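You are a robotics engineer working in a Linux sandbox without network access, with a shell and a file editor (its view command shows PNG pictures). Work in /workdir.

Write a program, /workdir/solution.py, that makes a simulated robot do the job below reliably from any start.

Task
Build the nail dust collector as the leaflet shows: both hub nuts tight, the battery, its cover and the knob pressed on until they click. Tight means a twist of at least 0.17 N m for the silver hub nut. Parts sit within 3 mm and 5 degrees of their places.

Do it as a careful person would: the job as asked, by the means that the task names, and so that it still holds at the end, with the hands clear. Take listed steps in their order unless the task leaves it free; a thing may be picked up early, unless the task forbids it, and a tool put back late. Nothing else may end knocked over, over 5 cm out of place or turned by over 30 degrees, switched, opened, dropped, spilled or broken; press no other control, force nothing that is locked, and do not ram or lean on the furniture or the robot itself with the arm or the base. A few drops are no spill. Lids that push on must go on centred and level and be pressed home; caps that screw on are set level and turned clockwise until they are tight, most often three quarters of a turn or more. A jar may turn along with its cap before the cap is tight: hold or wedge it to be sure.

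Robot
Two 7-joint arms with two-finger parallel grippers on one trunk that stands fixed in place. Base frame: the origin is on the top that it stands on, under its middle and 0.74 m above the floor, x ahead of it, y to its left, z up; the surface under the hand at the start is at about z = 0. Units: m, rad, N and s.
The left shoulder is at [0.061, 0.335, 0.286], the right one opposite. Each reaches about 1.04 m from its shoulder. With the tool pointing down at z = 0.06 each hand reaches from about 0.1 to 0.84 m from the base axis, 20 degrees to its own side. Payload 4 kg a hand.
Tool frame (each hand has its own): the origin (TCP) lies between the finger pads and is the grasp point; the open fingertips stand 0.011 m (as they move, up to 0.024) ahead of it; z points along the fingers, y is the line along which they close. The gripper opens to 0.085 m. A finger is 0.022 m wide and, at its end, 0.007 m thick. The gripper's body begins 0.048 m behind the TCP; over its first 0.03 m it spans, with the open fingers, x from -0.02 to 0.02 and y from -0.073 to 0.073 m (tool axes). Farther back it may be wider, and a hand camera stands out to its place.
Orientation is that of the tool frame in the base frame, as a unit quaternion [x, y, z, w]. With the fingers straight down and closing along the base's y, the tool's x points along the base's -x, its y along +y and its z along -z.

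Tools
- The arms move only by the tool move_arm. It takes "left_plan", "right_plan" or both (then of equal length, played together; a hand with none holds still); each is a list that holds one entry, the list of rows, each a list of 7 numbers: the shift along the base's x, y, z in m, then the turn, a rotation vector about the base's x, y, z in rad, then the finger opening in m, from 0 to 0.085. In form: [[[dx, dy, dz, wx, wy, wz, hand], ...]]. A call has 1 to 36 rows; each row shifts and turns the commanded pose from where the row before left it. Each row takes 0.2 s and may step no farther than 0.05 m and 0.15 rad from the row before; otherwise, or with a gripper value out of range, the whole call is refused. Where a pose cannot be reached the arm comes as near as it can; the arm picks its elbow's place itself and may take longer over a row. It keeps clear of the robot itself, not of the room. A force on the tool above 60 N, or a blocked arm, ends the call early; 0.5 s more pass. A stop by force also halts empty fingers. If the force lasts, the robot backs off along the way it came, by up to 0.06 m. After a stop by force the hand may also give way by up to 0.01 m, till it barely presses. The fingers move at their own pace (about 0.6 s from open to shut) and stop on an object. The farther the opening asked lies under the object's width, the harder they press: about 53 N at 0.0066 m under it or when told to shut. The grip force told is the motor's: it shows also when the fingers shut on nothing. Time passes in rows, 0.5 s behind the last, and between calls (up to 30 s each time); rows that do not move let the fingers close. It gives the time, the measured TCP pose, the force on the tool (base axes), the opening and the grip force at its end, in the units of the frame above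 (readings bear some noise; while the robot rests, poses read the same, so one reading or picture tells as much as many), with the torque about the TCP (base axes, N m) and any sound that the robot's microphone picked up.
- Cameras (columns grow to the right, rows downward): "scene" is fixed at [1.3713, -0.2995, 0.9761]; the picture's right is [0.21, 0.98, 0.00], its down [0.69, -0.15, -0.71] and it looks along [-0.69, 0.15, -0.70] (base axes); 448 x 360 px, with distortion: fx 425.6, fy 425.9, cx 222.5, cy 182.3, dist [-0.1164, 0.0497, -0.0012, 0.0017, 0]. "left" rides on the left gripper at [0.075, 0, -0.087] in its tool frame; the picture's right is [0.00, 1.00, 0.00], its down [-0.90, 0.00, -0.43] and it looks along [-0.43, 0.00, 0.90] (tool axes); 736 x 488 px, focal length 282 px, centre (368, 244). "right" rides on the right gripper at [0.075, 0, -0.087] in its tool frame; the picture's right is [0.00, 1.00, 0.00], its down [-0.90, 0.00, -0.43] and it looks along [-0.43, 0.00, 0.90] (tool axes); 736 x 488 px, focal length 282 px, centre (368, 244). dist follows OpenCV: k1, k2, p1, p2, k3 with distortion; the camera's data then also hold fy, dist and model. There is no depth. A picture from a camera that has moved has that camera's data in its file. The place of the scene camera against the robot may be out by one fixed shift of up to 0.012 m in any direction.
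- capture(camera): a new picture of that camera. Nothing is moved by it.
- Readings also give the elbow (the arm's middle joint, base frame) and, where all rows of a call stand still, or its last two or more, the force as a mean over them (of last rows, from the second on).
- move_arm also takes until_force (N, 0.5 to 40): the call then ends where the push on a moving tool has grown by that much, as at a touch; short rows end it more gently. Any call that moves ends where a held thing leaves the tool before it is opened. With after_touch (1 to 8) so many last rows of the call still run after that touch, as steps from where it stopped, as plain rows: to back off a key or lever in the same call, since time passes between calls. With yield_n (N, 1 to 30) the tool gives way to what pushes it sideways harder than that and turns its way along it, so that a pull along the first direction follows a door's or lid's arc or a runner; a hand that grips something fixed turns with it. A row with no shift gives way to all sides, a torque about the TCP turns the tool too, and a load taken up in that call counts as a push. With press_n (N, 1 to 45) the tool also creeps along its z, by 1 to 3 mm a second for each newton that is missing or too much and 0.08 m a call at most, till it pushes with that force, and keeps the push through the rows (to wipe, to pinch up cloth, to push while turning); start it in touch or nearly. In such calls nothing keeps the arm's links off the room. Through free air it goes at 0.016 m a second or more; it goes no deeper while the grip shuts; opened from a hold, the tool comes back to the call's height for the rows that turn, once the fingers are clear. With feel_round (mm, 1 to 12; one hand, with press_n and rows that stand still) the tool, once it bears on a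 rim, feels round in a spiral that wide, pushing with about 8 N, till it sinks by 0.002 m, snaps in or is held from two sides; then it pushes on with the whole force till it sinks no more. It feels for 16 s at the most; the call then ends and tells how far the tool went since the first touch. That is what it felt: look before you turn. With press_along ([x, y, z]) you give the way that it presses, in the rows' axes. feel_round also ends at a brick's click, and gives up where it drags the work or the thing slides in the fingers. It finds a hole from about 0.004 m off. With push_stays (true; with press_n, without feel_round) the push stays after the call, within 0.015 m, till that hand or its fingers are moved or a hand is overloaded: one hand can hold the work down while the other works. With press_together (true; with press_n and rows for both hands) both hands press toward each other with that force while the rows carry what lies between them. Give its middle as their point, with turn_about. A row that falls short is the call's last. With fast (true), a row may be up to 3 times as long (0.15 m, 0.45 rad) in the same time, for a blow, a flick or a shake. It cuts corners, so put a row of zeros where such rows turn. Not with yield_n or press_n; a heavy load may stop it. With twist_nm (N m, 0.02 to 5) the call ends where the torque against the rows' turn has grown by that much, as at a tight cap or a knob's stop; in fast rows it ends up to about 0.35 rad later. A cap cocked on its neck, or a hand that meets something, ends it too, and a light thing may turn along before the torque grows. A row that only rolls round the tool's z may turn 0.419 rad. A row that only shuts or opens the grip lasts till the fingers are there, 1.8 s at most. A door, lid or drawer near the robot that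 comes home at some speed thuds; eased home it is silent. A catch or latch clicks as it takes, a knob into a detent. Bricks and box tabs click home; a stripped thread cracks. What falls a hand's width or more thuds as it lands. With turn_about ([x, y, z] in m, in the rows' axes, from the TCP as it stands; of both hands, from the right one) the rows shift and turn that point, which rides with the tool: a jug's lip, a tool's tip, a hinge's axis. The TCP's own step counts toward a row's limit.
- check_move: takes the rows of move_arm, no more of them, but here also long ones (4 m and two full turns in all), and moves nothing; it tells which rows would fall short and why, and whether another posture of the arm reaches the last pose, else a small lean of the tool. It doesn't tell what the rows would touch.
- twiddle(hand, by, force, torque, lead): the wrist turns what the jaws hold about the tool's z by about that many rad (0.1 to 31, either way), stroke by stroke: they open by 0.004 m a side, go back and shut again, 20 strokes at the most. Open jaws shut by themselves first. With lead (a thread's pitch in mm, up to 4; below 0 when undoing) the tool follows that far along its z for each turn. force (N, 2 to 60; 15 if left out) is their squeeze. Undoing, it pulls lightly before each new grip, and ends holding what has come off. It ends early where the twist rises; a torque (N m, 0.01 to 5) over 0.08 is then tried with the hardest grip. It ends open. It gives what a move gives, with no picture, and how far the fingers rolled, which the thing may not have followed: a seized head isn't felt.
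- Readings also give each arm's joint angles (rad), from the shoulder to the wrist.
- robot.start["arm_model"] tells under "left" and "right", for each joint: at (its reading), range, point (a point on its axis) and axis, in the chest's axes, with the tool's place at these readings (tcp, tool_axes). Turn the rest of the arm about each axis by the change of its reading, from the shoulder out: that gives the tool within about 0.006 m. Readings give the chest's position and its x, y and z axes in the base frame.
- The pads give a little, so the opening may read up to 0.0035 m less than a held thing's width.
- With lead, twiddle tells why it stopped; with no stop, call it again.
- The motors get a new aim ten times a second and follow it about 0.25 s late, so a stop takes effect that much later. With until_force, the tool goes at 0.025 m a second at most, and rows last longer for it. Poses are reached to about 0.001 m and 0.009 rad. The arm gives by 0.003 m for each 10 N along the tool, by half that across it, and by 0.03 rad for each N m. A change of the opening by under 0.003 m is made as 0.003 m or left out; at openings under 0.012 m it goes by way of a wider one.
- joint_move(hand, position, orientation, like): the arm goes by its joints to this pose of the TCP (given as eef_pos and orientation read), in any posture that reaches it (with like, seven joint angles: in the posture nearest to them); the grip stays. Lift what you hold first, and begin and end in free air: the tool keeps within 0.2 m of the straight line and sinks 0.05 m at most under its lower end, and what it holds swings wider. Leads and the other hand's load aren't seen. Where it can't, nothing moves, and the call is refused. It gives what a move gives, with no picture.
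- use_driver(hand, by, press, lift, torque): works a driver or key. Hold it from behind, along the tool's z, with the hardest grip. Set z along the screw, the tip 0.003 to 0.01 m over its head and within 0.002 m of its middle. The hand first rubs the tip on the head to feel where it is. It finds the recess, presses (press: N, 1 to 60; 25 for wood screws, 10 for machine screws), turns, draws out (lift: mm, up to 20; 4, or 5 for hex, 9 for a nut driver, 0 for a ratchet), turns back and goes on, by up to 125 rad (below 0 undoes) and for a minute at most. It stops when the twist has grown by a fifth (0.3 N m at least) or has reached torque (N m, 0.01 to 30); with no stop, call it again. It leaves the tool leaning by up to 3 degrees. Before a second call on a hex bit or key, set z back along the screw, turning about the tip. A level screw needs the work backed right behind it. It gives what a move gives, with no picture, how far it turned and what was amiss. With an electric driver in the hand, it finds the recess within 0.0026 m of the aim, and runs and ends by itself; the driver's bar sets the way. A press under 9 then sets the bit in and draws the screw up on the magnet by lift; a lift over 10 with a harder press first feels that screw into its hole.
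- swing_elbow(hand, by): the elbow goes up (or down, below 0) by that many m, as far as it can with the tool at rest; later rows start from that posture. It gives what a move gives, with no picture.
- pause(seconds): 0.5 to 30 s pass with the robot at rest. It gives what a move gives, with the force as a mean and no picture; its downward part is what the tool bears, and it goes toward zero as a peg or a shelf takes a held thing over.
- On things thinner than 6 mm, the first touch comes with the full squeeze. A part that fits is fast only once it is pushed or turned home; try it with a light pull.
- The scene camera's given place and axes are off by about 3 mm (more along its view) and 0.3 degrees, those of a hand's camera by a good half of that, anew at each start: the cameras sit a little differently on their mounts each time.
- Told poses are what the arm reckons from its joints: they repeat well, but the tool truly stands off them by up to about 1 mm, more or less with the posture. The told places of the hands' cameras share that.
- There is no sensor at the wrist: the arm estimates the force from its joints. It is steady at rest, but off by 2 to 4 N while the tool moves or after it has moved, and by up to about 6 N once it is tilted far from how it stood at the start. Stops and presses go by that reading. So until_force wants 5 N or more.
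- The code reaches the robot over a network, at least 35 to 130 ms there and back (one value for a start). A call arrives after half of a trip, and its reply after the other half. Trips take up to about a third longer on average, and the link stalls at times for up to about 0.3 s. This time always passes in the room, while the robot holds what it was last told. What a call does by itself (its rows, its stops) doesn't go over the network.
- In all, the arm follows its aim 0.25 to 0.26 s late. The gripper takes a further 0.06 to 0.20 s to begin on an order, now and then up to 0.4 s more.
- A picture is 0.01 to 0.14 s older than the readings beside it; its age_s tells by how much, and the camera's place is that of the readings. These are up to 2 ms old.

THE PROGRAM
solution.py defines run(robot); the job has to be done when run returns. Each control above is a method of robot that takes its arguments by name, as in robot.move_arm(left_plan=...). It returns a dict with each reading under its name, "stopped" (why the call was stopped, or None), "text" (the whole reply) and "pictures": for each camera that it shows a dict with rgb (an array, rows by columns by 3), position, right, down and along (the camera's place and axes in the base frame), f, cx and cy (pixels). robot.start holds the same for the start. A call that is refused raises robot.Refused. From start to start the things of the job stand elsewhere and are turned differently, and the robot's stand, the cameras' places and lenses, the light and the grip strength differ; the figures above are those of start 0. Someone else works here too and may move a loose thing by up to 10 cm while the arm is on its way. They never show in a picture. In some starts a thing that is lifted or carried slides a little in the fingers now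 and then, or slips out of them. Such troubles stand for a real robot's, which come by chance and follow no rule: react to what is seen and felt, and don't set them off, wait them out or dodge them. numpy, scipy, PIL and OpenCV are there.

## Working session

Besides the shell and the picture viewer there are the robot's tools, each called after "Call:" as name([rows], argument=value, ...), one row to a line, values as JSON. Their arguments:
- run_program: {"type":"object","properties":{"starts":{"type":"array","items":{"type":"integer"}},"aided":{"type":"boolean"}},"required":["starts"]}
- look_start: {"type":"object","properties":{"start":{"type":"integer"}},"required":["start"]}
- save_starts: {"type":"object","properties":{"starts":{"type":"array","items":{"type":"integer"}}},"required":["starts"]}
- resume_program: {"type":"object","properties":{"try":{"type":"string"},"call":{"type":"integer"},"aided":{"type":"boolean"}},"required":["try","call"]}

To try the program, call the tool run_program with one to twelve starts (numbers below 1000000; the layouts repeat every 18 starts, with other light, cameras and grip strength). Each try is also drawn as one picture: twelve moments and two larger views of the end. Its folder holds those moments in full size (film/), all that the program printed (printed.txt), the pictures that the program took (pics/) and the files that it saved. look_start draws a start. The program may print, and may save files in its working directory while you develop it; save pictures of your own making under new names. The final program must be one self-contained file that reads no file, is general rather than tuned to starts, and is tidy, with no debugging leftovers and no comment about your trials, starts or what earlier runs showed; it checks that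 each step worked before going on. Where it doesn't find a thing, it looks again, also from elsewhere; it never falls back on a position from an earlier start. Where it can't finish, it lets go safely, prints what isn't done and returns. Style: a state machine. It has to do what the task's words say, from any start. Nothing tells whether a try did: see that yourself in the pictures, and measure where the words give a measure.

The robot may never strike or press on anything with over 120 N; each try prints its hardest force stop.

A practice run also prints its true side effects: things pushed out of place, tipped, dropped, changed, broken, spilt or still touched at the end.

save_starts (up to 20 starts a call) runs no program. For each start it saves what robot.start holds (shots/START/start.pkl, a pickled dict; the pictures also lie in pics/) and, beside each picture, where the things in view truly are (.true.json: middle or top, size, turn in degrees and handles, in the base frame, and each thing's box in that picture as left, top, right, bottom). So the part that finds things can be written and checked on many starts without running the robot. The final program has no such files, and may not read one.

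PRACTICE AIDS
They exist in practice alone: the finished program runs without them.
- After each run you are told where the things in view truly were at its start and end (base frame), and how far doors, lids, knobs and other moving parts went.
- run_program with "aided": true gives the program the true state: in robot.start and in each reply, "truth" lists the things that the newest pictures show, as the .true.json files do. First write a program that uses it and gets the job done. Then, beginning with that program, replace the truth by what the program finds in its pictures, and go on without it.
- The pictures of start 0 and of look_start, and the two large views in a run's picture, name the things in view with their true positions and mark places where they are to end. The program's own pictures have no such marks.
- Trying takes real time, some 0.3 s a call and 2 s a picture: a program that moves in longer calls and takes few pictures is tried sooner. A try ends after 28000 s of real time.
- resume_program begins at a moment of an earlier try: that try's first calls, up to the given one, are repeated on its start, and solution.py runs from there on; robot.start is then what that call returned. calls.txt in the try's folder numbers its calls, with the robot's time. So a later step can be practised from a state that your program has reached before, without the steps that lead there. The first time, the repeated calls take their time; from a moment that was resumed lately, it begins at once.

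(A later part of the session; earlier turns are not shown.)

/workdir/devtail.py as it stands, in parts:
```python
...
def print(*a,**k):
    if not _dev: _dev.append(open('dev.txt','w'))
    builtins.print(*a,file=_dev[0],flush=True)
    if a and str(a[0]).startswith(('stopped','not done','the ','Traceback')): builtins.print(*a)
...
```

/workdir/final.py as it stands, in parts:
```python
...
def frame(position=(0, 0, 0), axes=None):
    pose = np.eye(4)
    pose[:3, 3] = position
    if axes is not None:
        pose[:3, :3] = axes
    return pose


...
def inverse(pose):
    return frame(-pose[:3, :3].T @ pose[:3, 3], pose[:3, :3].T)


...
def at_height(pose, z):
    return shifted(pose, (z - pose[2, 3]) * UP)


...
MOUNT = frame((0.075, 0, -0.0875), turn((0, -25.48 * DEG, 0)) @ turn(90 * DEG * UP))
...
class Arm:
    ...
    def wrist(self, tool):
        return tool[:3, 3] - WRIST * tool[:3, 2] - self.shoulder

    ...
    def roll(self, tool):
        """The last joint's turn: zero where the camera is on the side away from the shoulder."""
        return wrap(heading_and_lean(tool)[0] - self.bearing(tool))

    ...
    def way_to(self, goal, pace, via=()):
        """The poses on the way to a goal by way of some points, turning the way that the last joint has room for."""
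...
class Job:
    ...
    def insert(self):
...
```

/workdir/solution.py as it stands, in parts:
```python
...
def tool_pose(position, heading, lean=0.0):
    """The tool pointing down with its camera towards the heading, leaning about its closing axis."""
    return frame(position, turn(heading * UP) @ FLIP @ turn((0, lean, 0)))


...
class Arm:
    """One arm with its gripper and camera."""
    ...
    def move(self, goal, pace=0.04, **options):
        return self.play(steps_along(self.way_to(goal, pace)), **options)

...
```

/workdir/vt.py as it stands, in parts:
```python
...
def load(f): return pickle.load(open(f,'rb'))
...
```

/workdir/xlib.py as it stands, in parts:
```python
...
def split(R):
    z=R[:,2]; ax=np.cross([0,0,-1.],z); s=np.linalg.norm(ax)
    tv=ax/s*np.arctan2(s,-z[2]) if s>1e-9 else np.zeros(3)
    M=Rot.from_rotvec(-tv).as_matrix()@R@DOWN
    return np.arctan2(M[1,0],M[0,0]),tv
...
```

View /workdir/v/a.png

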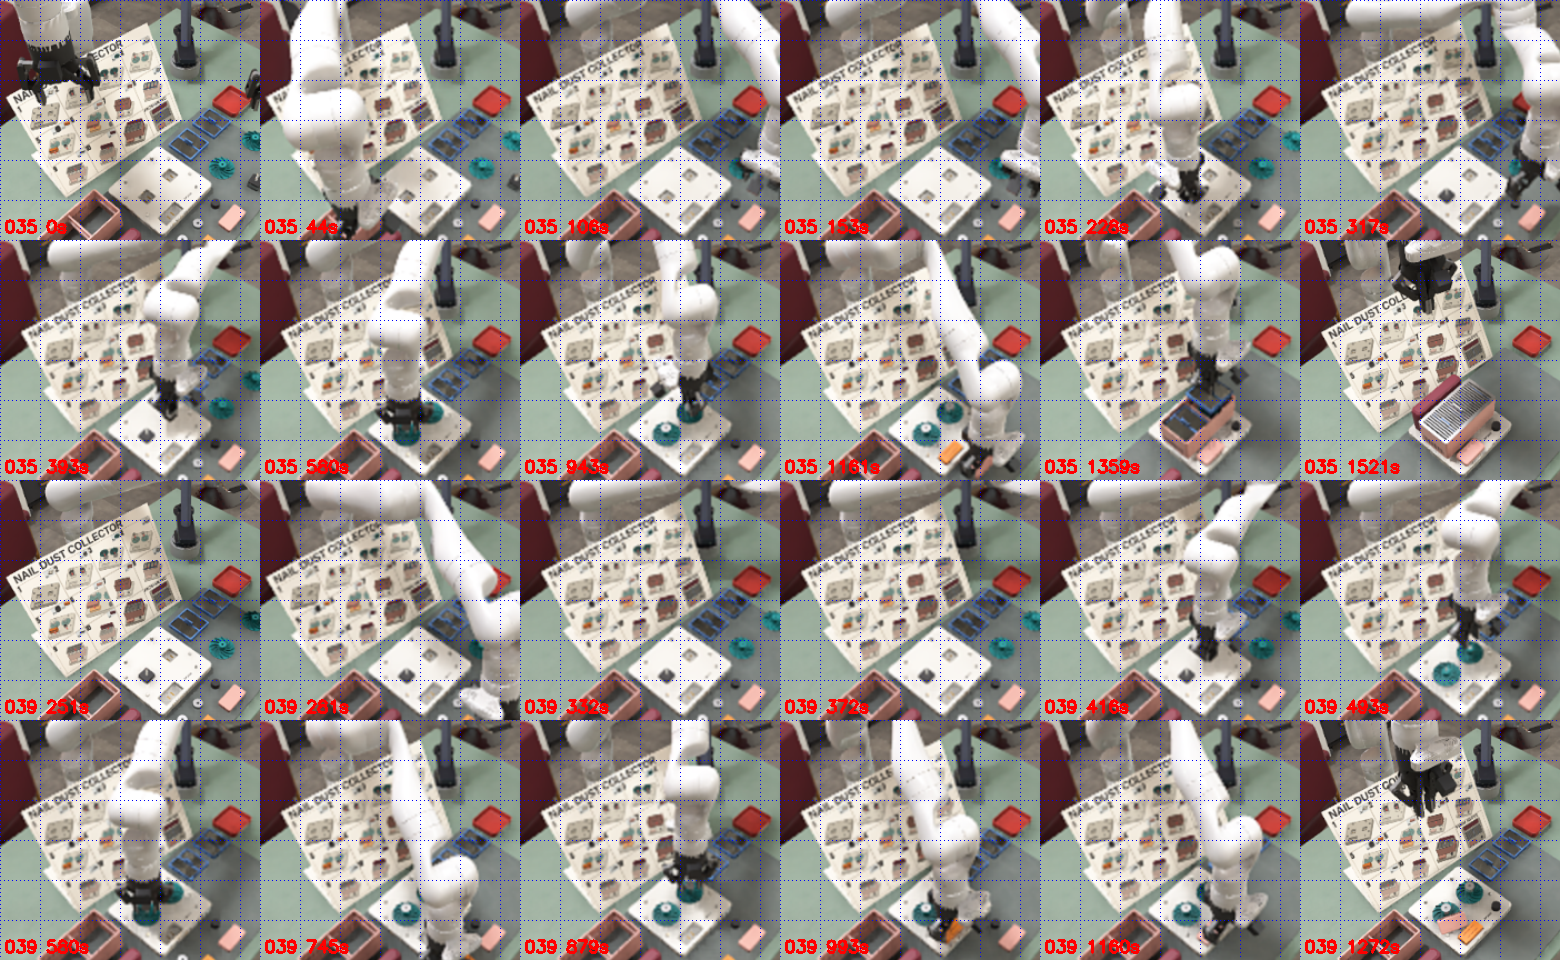

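```bash
cd /workdir && awk '$2>254 && $2<335' runs/035_start76/calls.txt | tr '\n' ';'; echo; python - <<'E'
import json,glob,numpy as np
caps=[(int(l.split()[0]),float(l.split()[1])) for l in open('runs/035_start76/calls.txt') if l.split()[0].isdigit() and 'capture' in l]
fs=sorted(glob.glob('/workdir/runs/035_start76/pics/*.json'))
fs=[f for f in fs if not f.split('/')[-1].startswith('000')]
for (n,t),f in zip(caps,fs):
    if 240<t<400:
        j=json.load(open(f)); p=np.array(j['position']); r,d,a=(np.array(j[k]) for k in ('right','down','along'))
        x=-.9*d-.43*a; z=-.43*d+.9*a; tcp=p-.075*x+.087*z
        w=tcp-0.31*z
        print(n,t,f.split('/')[-1],'tcp',tcp.round(3),'z',z.round(2))
E
grep -n "^WRIST" solution.py
cp solution_final_035.py solution.py && cat >> solution.py <<'E'


def run(robot):
    r = robot.pause(seconds=0.5)
    for k in ("time_s", "right_eef_pos", "right_joint angles", "right_elbow", "right_force"):
        print(k, r[k])
    left = Arm(robot, "left")
    left.move(tool_pose((0.42, 0.30, 0.42), 1.0, 0.5))
    for cam in ("left", "scene"):
        c = robot.capture(camera=cam)
        for t in c.get("truth", []) or []:
            if "leaflet" in str(t):
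                print(t)
E
```

```text
139 254.7 s move_arm;140 255.8 s pause;141 256.0 s capture;142 259.0 s move_arm;143 260.1 s pause;144 260.2 s capture;145 266.1 s move_arm;146 267.5 s move_arm;147 268.6 s pause;148 268.7 s capture;149 269.7 s move_arm;150 272.4 s move_arm;151 273.8 s move_arm;152 274.9 s pause;153 275.0 s capture;154 276.0 s move_arm;155 278.6 s move_arm;156 280.1 s move_arm;157 281.2 s pause;158 281.3 s capture;159 284.0 s move_arm;160 286.4 s move_arm;161 291.8 s move_arm;162 292.9 s pause;163 293.1 s capture;164 293.9 s move_arm;165 295.3 s move_arm;166 296.5 s move_arm;167 297.6 s pause;168 297.8 s capture;169 298.6 s move_arm;170 301.2 s move_arm;171 302.6 s move_arm;172 303.4 s move_arm;173 304.5 s pause;174 304.6 s capture;175 307.1 s move_arm;176 311.9 s move_arm;177 312.7 s move_arm;178 313.8 s pause;179 313.9 s capture;180 314.8 s move_arm;181 317.4 s move_arm;182 318.2 s move_arm;183 319.3 s pause;184 319.5 s capture;185 320.3 s move_arm;186 322.9 s move_arm;187 323.7 s move_arm;188 324.9 s pause;189 325.0 s capture;190 328.5 s move_arm;191 331.9 s move_arm;192 333.8 s move_arm;193 334.9 s pause;
133 244.0 158_right.json tcp [ 0.496 -0.119  0.145] z [ 0. -0. -1.]
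137 251.0 162_right.json tcp [0.389 0.245 0.104] z [-0.    0.01 -1.  ]
141 256.0 167_right.json tcp [0.58  0.063 0.197] z [ 0.    0.01 -1.  ]
144 260.2 170_right.json tcp [0.573 0.071 0.197] z [ 0.    0.01 -1.  ]
148 268.7 174_right.json tcp [0.729 0.001 0.119] z [ 0.15  0.08 -0.98]
153 275.0 180_right.json tcp [0.698 0.014 0.115] z [ 0.16  0.08 -0.98]
158 281.3 185_right.json tcp [0.703 0.047 0.119] z [ 0.15  0.08 -0.98]
163 293.1 191_right.json tcp [ 0.726 -0.048  0.121] z [ 0.1  -0.07 -0.99]
168 297.8 196_right.json tcp [ 0.744 -0.028  0.125] z [ 0.16  0.08 -0.98]
174 304.6 203_right.json tcp [ 0.732 -0.002  0.12 ] z [ 0.31  0.14 -0.94]
179 313.9 208_right.json tcp [0.592 0.044 0.13 ] z [ 0. -0. -1.]
184 319.5 214_right.json tcp [0.559 0.052 0.129] z [-0. -0. -1.]
189 325.0 219_right.json tcp [0.558 0.086 0.13 ] z [-0. -0. -1.]
194 335.0 225_right.json tcp [0.389 0.244 0.104] z [-0.  0. -1.]
198 340.3 229_right.json tcp [0.394 0.238 0.197] z [-0.01  0.01 -1.  ]
201 345.3 232_right.json tcp [0.382 0.243 0.197] z [-0.  0. -1.]
204 354.6 236_right.json tcp [0.41  0.224 0.143] z [ 0.  0. -1.]
207 358.5 239_right.json tcp [0.377 0.219 0.143] z [ 0.    0.01 -1.  ]
210 362.4 242_right.json tcp [0.363 0.25  0.142] z [ 0.  0. -1.]
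214 372.0 246_right.json tcp [0.39  0.245 0.104] z [-0. -0. -1.]
219 378.8 252_right.json tcp [0.39  0.243 0.045] z [ 0. -0. -1.]
222 388.2 255_right.json tcp [ 0.452 -0.08   0.097] z [ 0. -0. -1.]
226 394.0 260_right.json tcp [ 0.452 -0.081  0.083] z [-0.   -0.01 -1.  ]
783:WRIST = 0.31
929:WRIST_POINTS = np.vstack([helix(0.1, -z, -z) for z in np.arange(0.13, 0.34, 0.03)])
```

```bash
cd /workdir && cp solution_final_035.py solution.py && cat >> solution.py <<'E'


def run(robot):
    r = robot.pause(seconds=0.5)
    for k in ("time_s", "right_eef_pos", "right_joint angles", "right_elbow", "right_force"):
        print(k, r[k])
    arm = Arm(robot, "right")
    arm.opening = arm.width
    arm.move(tool_pose((0.45, -0.17, 0.36), 0.6))
    c = robot.capture(camera="right")
    for t in c.get("truth", []) or []:
        if "leaflet" in str(t):
            print(t)
E
```

```text
(no output)
```

Call:
resume_program(try="035_start76", call=148, aided=true)

```text
start 76: the program crashed; ended at 270 s after 2 calls; force stops 0; side effects: none; picture: runs/041_start76/film.png
truly, at the start (base frame, m): dust collector base middle [0.487, -0.107, 0.029], turned 135.0 degrees; fan motor middle [0.481, 0.149, 0.037], turned 141.0 degrees; fan impeller middle [0.421, 0.067, 0.018], turned 135.0 degrees; pleated dust filter middle [0.336, -0.018, 0.021], turned 135.0 degrees; fan motor middle [0.389, 0.245, 0.037], turned 163.0 degrees; fan impeller middle [0.33, 0.176, 0.018], turned 130.0 degrees; pleated dust filter middle [0.259, 0.059, 0.021], turned 135.0 degrees; fan shroud middle [0.61, -0.301, 0.046], turned 135.0 degrees; steel grille middle [0.761, -0.147, 0.018], turned 135.0 degrees; wrist rest middle [0.687, -0.221, 0.048], turned 135.0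 degrees; silver hub nut middle [0.633, -0.06, 0.014], turned 135.0 degrees; silver hub nut middle [0.59, -0.018, 0.014], turned 135.0 degrees; orange battery pack middle [0.661, -0.01, 0.02], turned 135.0 degrees; battery cover middle [0.58, 0.071, 0.015], turned 135.0 degrees; speed knob middle [0.536, 0.034, 0.016], turned 135.0 degrees; dust collector leaflet middle [0.282, -0.253, 0.133], turned 128.0 degrees
truly, at the end (base frame, m): dust collector base middle [0.487, -0.107, 0.029], turned 135.0 degrees; fan motor middle [0.515, -0.142, 0.049], turned 135.0 degrees; pleated dust filter middle [0.336, -0.018, 0.021], turned 135.0 degrees; fan motor middle [0.389, 0.245, 0.037], turned 163.0 degrees; fan impeller middle [0.33, 0.176, 0.018], turned 130.0 degrees; pleated dust filter middle [0.26, 0.059, 0.021], turned 135.0 degrees; fan shroud middle [0.61, -0.301, 0.046], turned 135.0 degrees; steel grille middle [0.761, -0.147, 0.018], turned 135.0 degrees; wrist rest middle [0.687, -0.221, 0.048], turned 135.0 degrees; silver hub nut middle [0.633, -0.06, 0.014], turned 135.0 degrees; silver hub nut middle [0.59, -0.018, 0.014], turned 135.0 degrees; orange battery pack middle [0.661, -0.01, 0.02], turned 135.0 degrees; battery cover middle [0.58, 0.071, 0.015], turned 135.0 degrees; speed knob middle [0.536, 0.034, 0.016], turned 135.0 degrees; dust collector board middle [0.53, -0.064, 0.004], turned 135.0 degrees
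time_s 269.8
right_eef_pos [0.7285, 0.0014, 0.1176]
right_joint angles [0.396, 1.147, -0.26, 0.564, 0.253, 1.272, 1.255]
right_elbow [0.415, -0.187, 0.46]
right_force [0.5, 0.8, -1.0]
Traceback (most recent call last):
  File "solution.py", line 1622, in run
    arm.move(tool_pose((0.45, -0.17, 0.36), 0.6))
    ~~~~~~~~^^^^^^^^^^^^^^^^^^^^^^^^^^^^^^^^^^^^^
  File "solution.py", line 887, in move
    return self.play(steps_along(self.way_to(goal, pace)), **options)
           ~~~~~~~~~^^^^^^^^^^^^^^^^^^^^^^^^^^^^^^^^^^^^^^^^^^^^^^^^^
  File "solution.py", line 868, in play
    if self.read(self.robot.move_arm(**plan, **options))["stopped"]:
                 ~~~~~~~~~~~~~~~~~~~^^^^^^^^^^^^^^^^^^^
Refused: 0.0853 is not a number from 0 to 0.085
```

Call:
resume_program(try="035_start76", call=163, aided=true)

```text
start 76: the program ran to its end; ended at 297 s after 3 calls; force stops 0; side effects: none; picture: runs/042_start76/film.png
truly, at the start (base frame, m): dust collector base middle [0.487, -0.107, 0.029], turned 135.0 degrees; fan motor middle [0.481, 0.149, 0.037], turned 141.0 degrees; fan impeller middle [0.421, 0.067, 0.018], turned 135.0 degrees; pleated dust filter middle [0.336, -0.018, 0.021], turned 135.0 degrees; fan motor middle [0.389, 0.245, 0.037], turned 163.0 degrees; fan impeller middle [0.33, 0.176, 0.018], turned 130.0 degrees; pleated dust filter middle [0.259, 0.059, 0.021], turned 135.0 degrees; fan shroud middle [0.61, -0.301, 0.046], turned 135.0 degrees; steel grille middle [0.761, -0.147, 0.018], turned 135.0 degrees; wrist rest middle [0.687, -0.221, 0.048], turned 135.0 degrees; silver hub nut middle [0.633, -0.06, 0.014], turned 135.0 degrees; silver hub nut middle [0.59, -0.018, 0.014], turned 135.0 degrees;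 orange battery pack middle [0.661, -0.01, 0.02], turned 135.0 degrees; battery cover middle [0.58, 0.071, 0.015], turned 135.0 degrees; speed knob middle [0.536, 0.034, 0.016], turned 135.0 degrees; dust collector leaflet middle [0.282, -0.253, 0.133], turned 128.0 degrees
truly, at the end (base frame, m): dust collector base middle [0.487, -0.107, 0.029], turned 135.0 degrees; fan motor middle [0.515, -0.142, 0.049], turned 135.0 degrees; fan impeller middle [0.421, 0.067, 0.018], turned 135.0 degrees; pleated dust filter middle [0.336, -0.018, 0.021], turned 135.0 degrees; fan motor middle [0.389, 0.245, 0.037], turned 163.0 degrees; fan impeller middle [0.33, 0.176, 0.018], turned 130.0 degrees; pleated dust filter middle [0.26, 0.059, 0.021], turned 135.0 degrees; fan shroud middle [0.61, -0.301, 0.046], turned 135.0 degrees; steel grille middle [0.761, -0.147, 0.018], turned 135.0 degrees; wrist rest middle [0.687, -0.221, 0.048], turned 135.0 degrees; silver hub nut middle [0.633, -0.06, 0.014], turned 135.0 degrees; silver hub nut middle [0.59, -0.018, 0.014], turned 135.0 degrees; orange battery pack middle [0.661, -0.01, 0.02], turned 135.0 degrees; battery cover middle [0.58, 0.071, 0.015], turned 135.0 degrees; speed knob middle [0.536, 0.034, 0.016], turned 135.0 degrees; dust collector leaflet middle [0.265, -0.22, 0.133], turned 128.0 degrees
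time_s 294.2
right_eef_pos [0.7256, -0.0466, 0.12]
right_joint angles [0.654, 1.415, 1.908, 0.456, -1.721, 1.775, 0.651]
right_elbow [0.399, -0.087, 0.345]
right_force [-0.2, -1.4, -1.3]
{'name': 'dust collector leaflet', 'centre': [0.265, -0.22, 0.133], 'size': [0.42, 0.193, 0.265], 'yaw': 128.0, 'tilt': 0, 'foot_top_z': [0.0, 0.265]}
```

Call:
resume_program(try="035_start76", call=174, aided=true)

```text
start 76: the program ran to its end; ended at 309 s after 3 calls; force stops 0; side effects: none; picture: runs/043_start76/film.png
truly, at the start (base frame, m): dust collector base middle [0.487, -0.107, 0.029], turned 135.0 degrees; fan motor middle [0.481, 0.149, 0.037], turned 141.0 degrees; fan impeller middle [0.421, 0.067, 0.018], turned 135.0 degrees; pleated dust filter middle [0.336, -0.018, 0.021], turned 135.0 degrees; fan motor middle [0.389, 0.245, 0.037], turned 163.0 degrees; fan impeller middle [0.33, 0.176, 0.018], turned 130.0 degrees; pleated dust filter middle [0.259, 0.059, 0.021], turned 135.0 degrees; fan shroud middle [0.61, -0.301, 0.046], turned 135.0 degrees; steel grille middle [0.761, -0.147, 0.018], turned 135.0 degrees; wrist rest middle [0.687, -0.221, 0.048], turned 135.0 degrees; silver hub nut middle [0.633, -0.06, 0.014], turned 135.0 degrees; silver hub nut middle [0.59, -0.018, 0.014], turned 135.0 degrees; orange battery pack middle [0.661, -0.01, 0.02], turned 135.0 degrees; battery cover middle [0.58, 0.071, 0.015], turned 135.0 degrees; speed knob middle [0.536, 0.034, 0.016], turned 135.0 degrees; dust collector leaflet middle [0.282, -0.253, 0.133], turned 128.0 degrees
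truly, at the end (base frame, m): dust collector base middle [0.487, -0.107, 0.029], turned 135.0 degrees; fan motor middle [0.515, -0.142, 0.049], turned 135.0 degrees; fan impeller middle [0.421, 0.067, 0.018], turned 135.0 degrees; pleated dust filter middle [0.336, -0.018, 0.021], turned 135.0 degrees; fan motor middle [0.389, 0.245, 0.037], turned 163.0 degrees; fan impeller middle [0.33, 0.176, 0.018], turned 130.0 degrees; pleated dust filter middle [0.26, 0.059, 0.021], turned 135.0 degrees; fan shroud middle [0.61, -0.301, 0.046], turned 135.0 degrees; steel grille middle [0.761, -0.147, 0.018], turned 135.0 degrees; wrist rest middle [0.687, -0.221, 0.048], turned 135.0 degrees; silver hub nut middle [0.633, -0.06, 0.014], turned 135.0 degrees; silver hub nut middle [0.59, -0.018, 0.014], turned 135.0 degrees; orange battery pack middle [0.661, -0.01, 0.02], turned 135.0 degrees; battery cover middle [0.58, 0.071, 0.015], turned 135.0 degrees; speed knob middle [0.536, 0.034, 0.016], turned 135.0 degrees; dust collector leaflet middle [0.255, -0.203, 0.133], turned 127.0 degrees
time_s 305.7
right_eef_pos [0.7315, 0.0019, 0.1188]
right_joint angles [0.894, 1.442, 1.803, 0.974, -1.759, 1.532, -0.806]
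right_elbow [0.332, -0.012, 0.334]
right_force [1.0, -1.3, 0.3]
{'name': 'dust collector leaflet', 'centre': [0.255, -0.203, 0.133], 'size': [0.42, 0.193, 0.265], 'yaw': 127.0, 'tilt': 0, 'foot_top_z': [0.0, 0.265]}
```

```bash
cd /workdir && cp solution_final_035.py solution.py && cat runs/035_start76/printed.txt | head -20; cat > t30.py <<'E'
import sys,json,glob,pickle,types,numpy as np
sys.path.insert(0,'.')
from final import *
np.set_printoptions(precision=3,suppress=True,linewidth=170)
st=pickle.load(open(sorted(glob.glob('shots/*/start.pkl'))[0],'rb'))
arm=Arm(types.SimpleNamespace(start=st),'right')
def tool_of(f):
    j=json.load(open(f)); cam=frame(j['position'],np.c_[j['right'],j['down'],j['along']])
    u,_,v=np.linalg.svd(cam[:3,:3]); cam[:3,:3]=u@v
    return cam@inverse(MOUNT)
P=[tool_of(f'runs/035_start76/pics/{n}_right.json') for n in (170,174,180,185,191,196,203,208)]
for a,b in zip(P,P[1:]):
    arm.tool=at_height(a,max(a[2,3],0.13)); arm.joints=[0]*6+[arm.roll(arm.tool)]
    way=arm.way_to(at_height(b,max(b[2,3],.13)),0.04)
    print('roll',round(arm.roll(a),2),'->',round(arm.roll(b),2),np.array([np.linalg.norm(arm.wrist(p)) for p in way]))
E
python t30.py; python t29.py 'runs/034_*' 'runs/019_*' 2>&1 | cut -c1-170
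```

```text
the motor slipped out
step 1: motor fitted
step 2: motor fitted
step 3: impeller fitted
step 4: impeller fitted
step 5: hub nut fitted
step 6: hub nut fitted
step 7: battery fitted
step 8: knob fitted
the battery cover slipped out
the battery cover slipped out
step 9: battery cover fitted
step 10: shroud fitted
step 11: filter fitted
step 12: filter fitted
step 13: grille fitted
the wrist rest slipped out
the wrist rest slipped out
step 14: wrist rest fitted
the dust collector is built
roll -0.8 -> 1.34 [0.685 0.691 0.696 0.7   0.703 0.705 0.707 0.707 0.707 0.706 0.706 0.705 0.705 0.706 0.708]
roll 1.34 -> 0.01 [0.708 0.71  0.711 0.711 0.71  0.709 0.706 0.702 0.698 0.693 0.687]
roll 0.01 -> -1.34 [0.687 0.693 0.698 0.703 0.706 0.709 0.711 0.711 0.711 0.71  0.708]
roll -1.34 -> 0.39 [0.708 0.714 0.719 0.725 0.73  0.734 0.737 0.739 0.739 0.737 0.734 0.728 0.721]
roll 0.39 -> 0.01 [0.721 0.721 0.719 0.714 0.708]
roll 0.01 -> -1.34 [0.708 0.709 0.709 0.707 0.704 0.698 0.691 0.683 0.675 0.666 0.657]
roll -1.34 -> 1.34 [0.657 0.658 0.66  0.664 0.669 0.674 0.68  0.686 0.691 0.696 0.7   0.703 0.705 0.706 0.706 0.704 0.701 0.696 0.691 0.684 0.676 0.668]
[[0.06, -0.33, 0.158], [0.065, -0.328, 0.286], [0.111, -0.432, 0.463], [0.146, -0.535, 0.643], [0.281, -0.376, 0.653], [0.351, -0.297, 0.657], [0.351, -0.297, 0.489]]
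019_start52 lay 16 62 at 237 6 pick [ 0.43  1.19 -0.15  0.71] seg 5 | max|q3| 1.262
019_start53 lay 17 267 at 1 0 take_position [ 0.58  0.26 -0.17  1.51] seg 2 | max|q3| 1.609
none 54
019_start55 lay 1 277 at 1 0 take_position [ 0.18  0.44 -0.52  1.52] seg 5 | max|q3| 1.299
019_start56 lay 2 323 at 1 0 take_position [ 0.28  0.39 -0.4   1.37] seg 5 | max|q3| 1.232
019_start57 lay 3 245 at 1 0 take_position [ 0.68  0.32 -0.1   1.53] seg 3 | max|q3| 0.653
019_start58 lay 4 73 at 267 6 pick [ 0.44  1.17 -0.14  0.75] seg 6 | max|q3| 1.407
019_start59 lay 5 66 at 266 6 pick [ 0.42  1.16 -0.14  0.78] seg 5 | max|q3| 1.234
019_start60 lay 6 333 at 201 4 survey [0.81 0.94 0.73 1.  ] seg 37 | max|q3| 1.937
019_start62 lay 8 60 at 232 6 pick [ 0.44  1.21 -0.14  0.67] seg 5 | max|q3| 1.166
034_start64 lay 10 67 at 235 6 pick [ 0.42  1.15 -0.15  0.81] seg 5 | max|q3| 1.466
034_start65 lay 11 75 at 288 6 pick [ 0.45  1.17 -0.14  0.76] seg 6 | max|q3| 1.223
034_start66 lay 12 66 at 275 6 pick [ 0.42  1.18 -0.14  0.72] seg 5 | max|q3| 1.309
034_start67 lay 13 301 at 1 0 take_position [ 0.41  0.2  -0.31  1.5 ] seg 2 | max|q3| 1.182
034_start68 lay 14 256 at 1 0 take_position [ 0.33  0.39 -0.35  1.31] seg 4 | max|q3| 1.159
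034_start69 lay 15 64 at 239 6 pick [ 0.43  1.21 -0.14  0.65] seg 5 | max|q3| 1.276
034_start70 lay 16 62 at 269 6 pick [ 0.43  1.19 -0.15  0.72] seg 5 | max|q3| 1.564
034_start71 lay 17 261 at 1 0 take_position [ 0.18  0.4  -0.53  1.44] seg 4 | max|q3| 1.531
none 72
034_start73 lay 1 277 at 1 0 take_position [ 0.22  0.44 -0.48  1.52] seg 5 | max|q3| 1.312
034_start74 lay 2 333 at 420 10 pick [ 0.42  0.68 -0.31  1.91] seg 37 | max|q3| 0.935
034_start75 lay 3 246 at 1 0 take_position [ 0.75  0.29 -0.01  1.37] seg 2 | max|q3| 1.051
```

```bash
cd /workdir && sed -n 1345,1613p solution_final_035.py; cat devtail.py
```

```text
        parts = [part for part in self.loose if part[0] is shape]
        plans = [(cost + 5 * gap_between(part[1], self.base) - 99 * (part[1][2, 3] > 2 * BOARD_TOP), grasp, part)
                 for part, (cost, grasp) in zip(parts, map(self.plan, parts)) if grasp]
        if not plans:
            if self.visits["survey"] > 2:
                raise Stuck(f"no {shape.name} is to be seen where it can be grasped")
            for part in parts:
                self.forget(part)
            return self.survey
        _, self.grasp, self.part = min(plans, key=lambda plan: plan[0])
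        if has_tumbled(self.part[1]):
            return self.salvage
        arm.opening, expected = self.grasp.ajar, self.part[1]
        self.travel(self.hover(expected))
        view = arm.look()
        self.forget(self.part)
        pose = fit([view], shape, expected, others=self.things(), reach=6)[0]
        rating = rate(view, shape, pose, self.things())
        for rival, place in detect([view], shape, BOARD_TOP, 0.12, self.things())[:1]:
            if rival > max(rating, LIKELY):
                self.last_seen = place[:3, 3]
                return self.survey
        if rating < LIKELY:
            return self.survey
        self.part = (shape, pose)
        self.loose.append(self.part)
        if self.visits["approach"] < 4 and not self.recheck([view]):
            return self.survey
        return self.pick if is_near(pose, expected, 5 * MM, 5 * DEG) else self.approach

    def take_hold(self, pose):
        """Go down to the part and shut the fingers; tells whether they have met it."""
        goal = pose @ self.grasp.tool
        if self.arm.lower(goal, 8) > 2.5 * MM:
            return False
        self.arm.settle(goal, 0.8 * MM)
        self.arm.grip(self.grasp.width - 7 * MM)
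        return self.is_holding()

    def pick(self):
        """Grip the part, and see how it sits in the fingers while it still rests on the board."""
        arm, (shape, pose) = self.arm, self.part
        arm.move(self.hover(pose))
        if self.take_hold(pose):
            view = arm.look()
            resting, support = fit([view], shape, pose, others=self.things(but=self.part), reach=4)
            if support > LIKELY and gap_between(resting, pose) < 4 * MM:
                self.forget(self.part)
                self.held = inverse(view.tool) @ resting
                self.bias = inverse(fit_held(view, shape, self.held)[0]) @ self.held
                return self.set_down if self.grasp.makeshift else self.carry
        arm.grip(self.grasp.ajar)
        arm.move(self.hover(pose), 0.02)
        return self.approach

    def salvage(self):
        """Take a part that has tumbled, at the pose that views from all round give."""
        arm, (shape, pose) = self.arm, self.part
        arm.opening = OPEN
        views = self.look_round(apply(pose, shape.middle))
        pose, support = fit_tumbled(views, shape, pose, self.things(but=self.part))
        self.forget(self.part)
        if support < LIKELY:
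            return self.survey
        self.part = (shape, pose)
        self.loose.append(self.part)
        grasp = self.plan(self.part)[1]
        if grasp is None:
            return self.approach
        self.grasp, arm.opening, goal = grasp, grasp.ajar, pose @ grasp.tool
        self.travel(shifted(goal, 0.05 * (UP - goal[2, 1] * goal[:3, 1])))
        if not self.take_hold(pose):
            self.let_go()
            return self.salvage
        self.forget(self.part)
        self.held = inverse(grasp.tool)
        return self.set_down

    def is_holding(self):
        return abs(self.arm.width - self.grasp.width) < 2.5 * MM

    def track_held(self, view):
        """Follow the part in the fingers; tells whether it was seen there."""
        held, support = find_held(view, self.step.shape, self.held @ inverse(self.bias))
        if support > LIKELY:
            self.held = held @ self.bias
        return support > LIKELY

    def tool_at(self, height):
        """The tool's pose that holds the part level over its seat."""
        return self.step.place(self.base, self.arm.tool @ self.held, height) @ inverse(self.held)

    def carry(self):
        return self.align if self.haul(self.tool_at(self.step.entry + HOVER)) else self.recover

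    def recover(self):
        """The part has left the fingers; over its seat it may have dropped right in."""
        print(f"the {self.step.shape.name} slipped out")
        over_seat = gap_between(self.tool_at(0), self.arm.tool) < 15 * MM
        self.last_seen, self.held = self.arm.tool[:3, 3], None
        self.arm.slide(0.05 * UP)
        return self.inspect if over_seat else self.survey

    def set_down(self, upside_down=False):
        """Put the part on a free place of the board. How it then lies is noted where no picture would tell."""
        arm, planner = self.arm, self.planner()
        _, pose = planner.release(self.grasp, planner.free_places() or [self.part[1]])
        goal = pose @ inverse(self.held)
        if not self.haul(shifted(goal, HOVER * UP)):
            return self.recover
        arm.lower(goal, 8, 0.003, beyond=2 * MM)
        self.last_seen = pose[:3, 3]
        self.let_go()
        if upside_down:
            pose = pose @ frame(planner.shape.top * UP, FLIP)
        elif not 90 * DEG < tilt_of(pose) < 120 * DEG:
            return self.survey
        self.loose.append((planner.shape, pose))
        return self.approach

    def let_go(self):
        self.held = None
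        self.arm.grip(self.grasp.ajar)
        self.arm.slide(0.04 * UP)

    # ------------------------------------------------------------ fitting a part

    def align(self):
        """See the part and its seat in one picture, and bring the one over the other."""
        arm = self.arm
        view = arm.look()
        if not self.is_holding():
            return self.recover
        if not self.track_held(view):
            return self.set_down
        if not self.track_base(view, (self.step.shape, view.tool @ self.held)):
            arm.move(at_height(arm.tool, min(arm.tool[2, 3] + 0.05, 0.25)))
            return self.align
        goal = self.tool_at(self.step.entry + HOVER)
        if gap_between(goal, arm.tool) > 10 * MM:
            return self.carry
        if is_near(goal, arm.tool, 8 * MM, 2 * DEG):
            return self.insert
        arm.move(at_height(goal, max(goal[2, 3], arm.tool[2, 3])), 0.01)
        arm.lower(goal, 8)
        return self.align

    def insert(self):
        arm, step = self.arm, self.step
        arm.settle(self.tool_at(step.entry + 2.5 * MM), 0.35 * MM)
        goal = at_height(arm.tool, self.tool_at(step.stop)[2, 3])
        engaged = min(5 * MM, 0.55 * (step.entry - step.stop))
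        short = arm.lower(goal, step.push, 0.002, beyond=0 if step.finish == "sink" else 6 * MM)
        if short > engaged and self.visits["insert"] > 1 and self.is_holding():
            arm.play([STILL] * 5, press_n=10, feel_round=min(self.visits["insert"], 4), press_along=[0, 0, -1])
            short = arm.lower(goal, step.push, 0.002)
        if not self.is_holding():
            return self.recover
        no_thread = step.finish == "screw" and short < -3.5 * MM
        if short <= engaged and not no_thread:
            self.let_go()
            return self.inspect
        arm.move(at_height(arm.tool, self.tool_at(step.entry + HOVER)[2, 3]), 0.01)
        if no_thread:
            return self.set_down(upside_down=True)
        return self.align if self.visits["insert"] % 3 else self.set_down

    def rate_seated(self, view):
        step, ratings = self.step, []
        self.track_base(view, (step.shape, step.place(self.base, self.part[1], step.stop)))
        for height in (step.stop, step.seat[2]) if step.finish else [step.seat[2]]:
            seat = step.place(self.base, self.part[1], height)
            pose = fit([view], step.shape, seat, SEATED, self.things(), reach=3)[0]
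            ratings.append(rate(view, step.shape, pose, self.things()) * is_near(pose, seat, 3 * MM, 5 * DEG))
        return max(ratings)

    def inspect(self):
        """See that the part has gone onto its seat, from several sides unless that is plain at once."""
        step, self.arm.opening, ratings = self.step, OPEN, []
        self.last_seen = apply(self.base, step.seat + step.shape.height * UP)
        for roll in (0, 1.3, -1.3):
            if not ratings or ratings[0] < PLAIN:
                ratings += map(self.rate_seated, self.look_at(self.last_seen, 0.19, [roll]))
        if sum(ratings) <= LIKELY * len(ratings):
            return self.survey
        return {"screw": self.screw, "click": self.press, "sink": self.press, None: self.tick_off}[step.finish]

    def over_seat(self, height, gap=0.0):
        """Bring the fingertips to a gap above a height over the seat; gives the pose without the gap."""
        arm = self.arm
        goal = arm.upright(apply(self.base, np.r_[self.step.seat[:2], height + fingertip_lead(arm.opening)]))
        arm.move(at_height(goal, max(arm.tool[2, 3], goal[2, 3] + gap)), 0.01)
        arm.lower(shifted(goal, gap * UP), 8)
        arm.settle(at_height(goal, arm.tool[2, 3]), 0.7 * MM)
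        return goal

    def touch_top(self):
        """Feel with the shut fingertips how far the part stands above its home."""
        step = self.step
        self.arm.grip(0)
        goal = self.over_seat(step.seat[2] + step.shape.top, step.stop - step.seat[2] + 5 * MM)
        return self.arm.lower(goal, 6, 0.002, beyond=5 * MM)

    def press(self):
        """Push harder bit by bit, giving way sideways so that the base stays put, until the part clicks."""
        arm, clicks = self.arm, self.step.finish == "click"
        if self.touch_top() < -3.5 * MM:
            return self.inspect
        for _ in range(20):
            if (clicks and "snap" in arm.sounds) or arm.force[2] > (52 if clicks else 12):
                break
            arm.play([np.r_[0.12 * MM * arm.force[:2], -2 * MM, 0, 0, 0], STILL, STILL])
        arm.slide((0.35 * MM * max(arm.force[2], 0) + 8 * MM) * UP, 0.01)
        home = self.touch_top() < 3 * MM
        arm.slide(0.03 * UP)
        if home and (not clicks or "snap" in arm.sounds):
            return self.tick_off
        return self.inspect if self.visits["press"] % 3 else self.survey

    def turn_nut(self, by):
        """Take the nut afresh and turn it; tells how far it went and whether it came up tight."""
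        arm = self.arm
        arm.grip(self.grasp.ajar)
        self.over_seat(self.step.seat[2] + 2.5 * MM)
        reply = arm.read(self.robot.twiddle(hand=arm.side, by=by, force=15, torque=NUT_TORQUE, lead=int(np.sign(by))))
        return abs(reply["fingers rolled"]), "torque asked for" in str(reply["stopped"])

    def screw(self):
        """Run the nut down. It is tight when it resists the torque again at once, and stands at its home."""
        rolled, tight = self.turn_nut(13.0)
        if not tight or rolled > 0.45:
            return self.screw
        self.arm.slide(0.02 * UP)
        home = self.touch_top() < 2.5 * MM
        self.arm.slide(0.02 * UP)
        if home:
            return self.tick_off
        self.turn_nut(-13.0)
        return self.screw

    def tick_off(self):
        step = self.step
        print(f"step {self.done + 1}: {step.shape.name} fitted")
        self.assembly = self.assembly.with_part(step.shape, step.seat, step.weight)
        self.done, self.visits, self.arm.sounds = self.done + 1, Counter(), ""
        return self.approach if self.done < len(STEPS) else self.withdraw

    # ------------------------------------------------------------ ending

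    def withdraw(self):
        self.rise(self.arm)
        print("the dust collector is built")

    def give_up(self, trouble):
        print(f"stopped: {trouble}")
        print("not done:", ", ".join(step.shape.name for step in STEPS[self.done:]))
        if self.arm is None:
            return
        try:
            if self.held is not None:
                self.set_down()
            self.rise(self.arm)
        except self.robot.Refused as refusal:
            print(f"the hand couldn't be drawn back: {refusal}")


def run(robot):
    job = Job(robot)
    job.run(job.find_base)


# ================================================================ development tail
import pickle, time, os, traceback
np.set_printoptions(precision=2, suppress=True, linewidth=170)
SHAPES = {s.name: s for s in [BASE] + [st.shape for st in STEPS]}
def P(pose): return np.r_[pose[:3,3]/MM, np.degrees(yaw_of(pose)), np.degrees(tilt_of(pose))]
import builtins
_dev=[]
def print(*a,**k):
    if not _dev: _dev.append(open('dev.txt','w'))
    builtins.print(*a,file=_dev[0],flush=True)
    if a and str(a[0]).startswith(('stopped','not done','the ','Traceback')): builtins.print(*a)
class Spy:
    def __init__(s, r, n=0): s.r=r; s.start=r.start; s.n=n; s.Refused=r.Refused; s.log=open('log.txt','w'); s.idle='none'; s.t=0
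    def __getattr__(s, k):
        f=getattr(s.r,k)
        def g(**kw):
            s.n+=1
            s.log.write(f"--- {s.n} {k} { {a:(b if 'plan' not in a else (len(b[0]),np.round(np.sum(b[0],0)[:6],4).tolist(),round(b[0][-1][6],4))) for a,b in kw.items()} }\n")
            r=f(**kw); s.last=r; s.t=r.get('time_s',s.t)
            s.log.write('\n'.join(l for l in r['text'].split('\n') if not l.startswith((s.idle,'chest')) and 'elbow' not in l and 'allow' not in l)+'\n'); s.log.flush()
            for l in r['text'].split('\n'):
                if not l.startswith(('left','right','chest','time_s','taken','strokes','stops so far')) and 'changed by as much as was asked' not in l: print('      !',s.n,l[:170])
            return r
        return g
_depth=[0]
def _quiet(f):
    def g(*a,**k):
        _depth[0]+=1
        try: return f(*a,**k)
        finally: _depth[0]-=1
    return g
_fit,_detect,_look,_lower=fit,_quiet(detect),Arm.look,Arm.lower
def fit(views,shape,pose,*a,**k):
    p,s=_fit(views,shape,pose,*a,**k)
    if not _depth[0]: print('    fit',shape.name,round(s,2),P(inverse(pose)@p))
    return p,s
_find_held=_quiet(find_held)
def find_held(view,shape,last):
    h,s=_find_held(view,shape,last); d=h@inverse(last); print('    held',round(s,2),'slid',(apply(d,PADS[:3,3])-PADS[:3,3])/MM,np.degrees(rotvec_of(d[:3,:3]))); return h,s
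_pin=_quiet(pin_down)
def pin_down(views,shape,rough,others):
    r,p=_pin(views,shape,rough,others); print('    pin',shape.name,len(views),round(r,2),P(rough),P(p)); return r,p
_dt=_quiet(detect_tumbled)
def detect_tumbled(views,shape,point,span,others):
    t=time.time(); r,p=_dt(views,shape,point,span,others); print('    tumbled',shape.name,len(views),round(r,2),P(p),'middle',apply(p,shape.middle)/MM,round(time.time()-t),'s'); return r,p
_plan=Job.plan
def plan(self,part):
    t=time.time(); c,g=_plan(self,part)
    if g is None or g.makeshift: print('    plan',part[0].name,P(part[1]),round(c,1),g and ('slant',round(180-np.degrees(tilt_of(part[1]@g.tool))),'lean',round(180-np.degrees(tilt_of(g.tool))),'tip',round(np.degrees(tilt_of(g.tipping)))),round(time.time()-t),'s')
    return c,g
Job.plan=plan
_rate=rate
def rate(view,shape,pose,others=()):
    r=_rate(view,shape,pose,others)
    if not _depth[0]: print('    rate',shape.name,round(r,2))
    return r
_confirm=_quiet(confirm)
def confirm(views,shape,pose,others):
    r=_confirm(views,shape,pose,others)
    if not _depth[0] and r and min(r)<.6: print('    confirm',shape.name,np.array(r),P(pose))
    return r
def detect(views,shape,floor,*a,**k):
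    t=time.time(); F=_detect(views,shape,floor,*a,**k)
    print('    detect',shape.name,floor,round(time.time()-t,1),'s',[(round(float(r),2),*np.round(P(p)[[0,1,3]]).astype(int).tolist()) for r,p in F[:4]]); return F
def look(self):
    v=_look(self); n=self.robot.n; print('    look',n)
    d=dict(v.__dict__); d['image']=v.image.astype(np.uint8)
    j=JOB[0]; pickle.dump(dict(view=d,state=STATE[0],done=j.done,base=j.base,held=j.held,bias=j.bias,part=j.part and (j.part[0].name,j.part[1]),loose=[(s.name,p) for s,p in j.loose],truth=self.robot.last.get('truth')),open(f'v{n:04d}.pkl','wb'))
    return v
def lower(self,goal,*a,**k):
    r=_lower(self,goal,*a,**k); print('    lower',round(r/MM,1),self.force,(self.tool[:2,3]-goal[:2,3])/MM); return r
Arm.look,Arm.lower=look,lower
JOB,STATE=[None],[None]
def _save(j,name):
    d={k:v for k,v in j.__dict__.items() if k not in ('robot','arms','arm','assembly','loose','part','grasp','first_views')}
    d.update(arms=[{a:b for a,b in arm.__dict__.items() if a!='robot'} for arm in j.arms],arm=j.arm and j.arms.index(j.arm),loose=[(s.name,p) for s,p in j.loose],part=j.part and (j.part[0].name,j.part[1]),grasp=j.grasp and j.grasp.__dict__,state=name,n=j.robot.n)
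    pickle.dump(d,open(f's{j.robot.n:04d}.pkl','wb'))
def _load(robot,f):
    d=pickle.load(open(f,'rb')); j=Job.__new__(Job); j.__dict__.update(d); j.robot=Spy(robot,d['n']); j.first_views=[]; j.arms=[]
    for a in d['arms']:
        arm=Arm.__new__(Arm); arm.__dict__.update(a); arm.robot=j.robot; j.arms.append(arm)
    j.arm=j.arms[d['arm']]; j.loose=[(SHAPES[n],p) for n,p in d['loose']]; j.assembly=BASE
    for st in STEPS[:j.done]: j.assembly=j.assembly.with_part(st.shape,st.seat,st.weight)
    if d['part']: j.part=next((t for t in j.loose if np.array_equal(t[1],d['part'][1])),(SHAPES[d['part'][0]],d['part'][1]))
    if d['grasp']: j.grasp=Grasp.__new__(Grasp); j.grasp.tipping=frame(); j.grasp.__dict__.update(d['grasp'])
    return j,getattr(j,d['state'])
RESUME,UNTIL,MORE=None,99,1
def run(robot):
    T0=time.time()
    global UNTIL
    if RESUME:
        import glob
        def miss(f):
            d=pickle.load(open(f,'rb'))
            return 9 if d['arm'] is None else sum(np.abs(a['tool'][:3,3]-robot.start[a['side']+'_eef_pos']).sum() for a in d['arms'])
        f=min(sorted(glob.glob(RESUME),reverse=True),key=miss); print('resumed',f,miss(f))
        job,state=_load(robot,f); job.visits=Counter(); UNTIL=min(UNTIL,job.done+MORE)
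    else: job=Job(Spy(robot)); state=job.find_base
    JOB[0]=job
    def wrapped(state):
        def g():
            STATE[0]=state.__name__
            if job.arm: job.robot.idle='left' if job.arm.side=='right' else 'right'
            print(f'== {job.done} {state.__name__} call {job.robot.n} t {job.robot.t} real {time.time()-T0:.0f}',flush=True); _save(job,state.__name__)
            if job.done>=UNTIL: return None
            n=state(); return n and wrapped(n)
        g.__name__=state.__name__; return g
    try: job.run(wrapped(state))
    except Exception: print(traceback.format_exc())
    builtins.print('done',job.done,'real',round(time.time()-T0))
DROP={}; LATE=0
_rng=np.random.default_rng(); _dropped=set(); _carry=Job.carry; _play=Arm.play; _left=[None]
def play(self,steps,**k):
    if _left[0] is None or len(steps)<_left[0]:
        if _left[0] is not None: _left[0]-=len(steps)
        return _play(self,steps,**k)
    n,_left[0]=_left[0],None; wide=min(self.width+.008,OPEN)
    rows=[[*map(float,s),float(self.opening if i<n-1 else wide)] for i,s in enumerate(steps[:n+2])]
    self.read(self.robot.move_arm(**{self.side+'_plan':[rows[:36]]})); self.opening=wide; _play(self,[STILL]*3); return False
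def carry(self):
    sh=self.step.shape
    if self.done not in _dropped and _rng.random()<DROP.get(sh.name,DROP.get('',0)):
        goal=self.tool_at(self.step.entry+HOVER); way=self.planner().way(self.held,goal)
        total=len(self.arm.way_to(way[0],.015))+len(way)-2
        _left[0]=int(_rng.integers(max(2,int(LATE*total)),total+1)); print('    DROP',sh.name,_left[0],'of',total)
    _dropped.add(self.done); r=_carry(self); _left[0]=None
    if r.__name__=='recover': print('    LEFT',sh.name,P(inverse(self.base)@self.arm.tool@self.held))
    return r
Job.carry,Arm.play=carry,play
```

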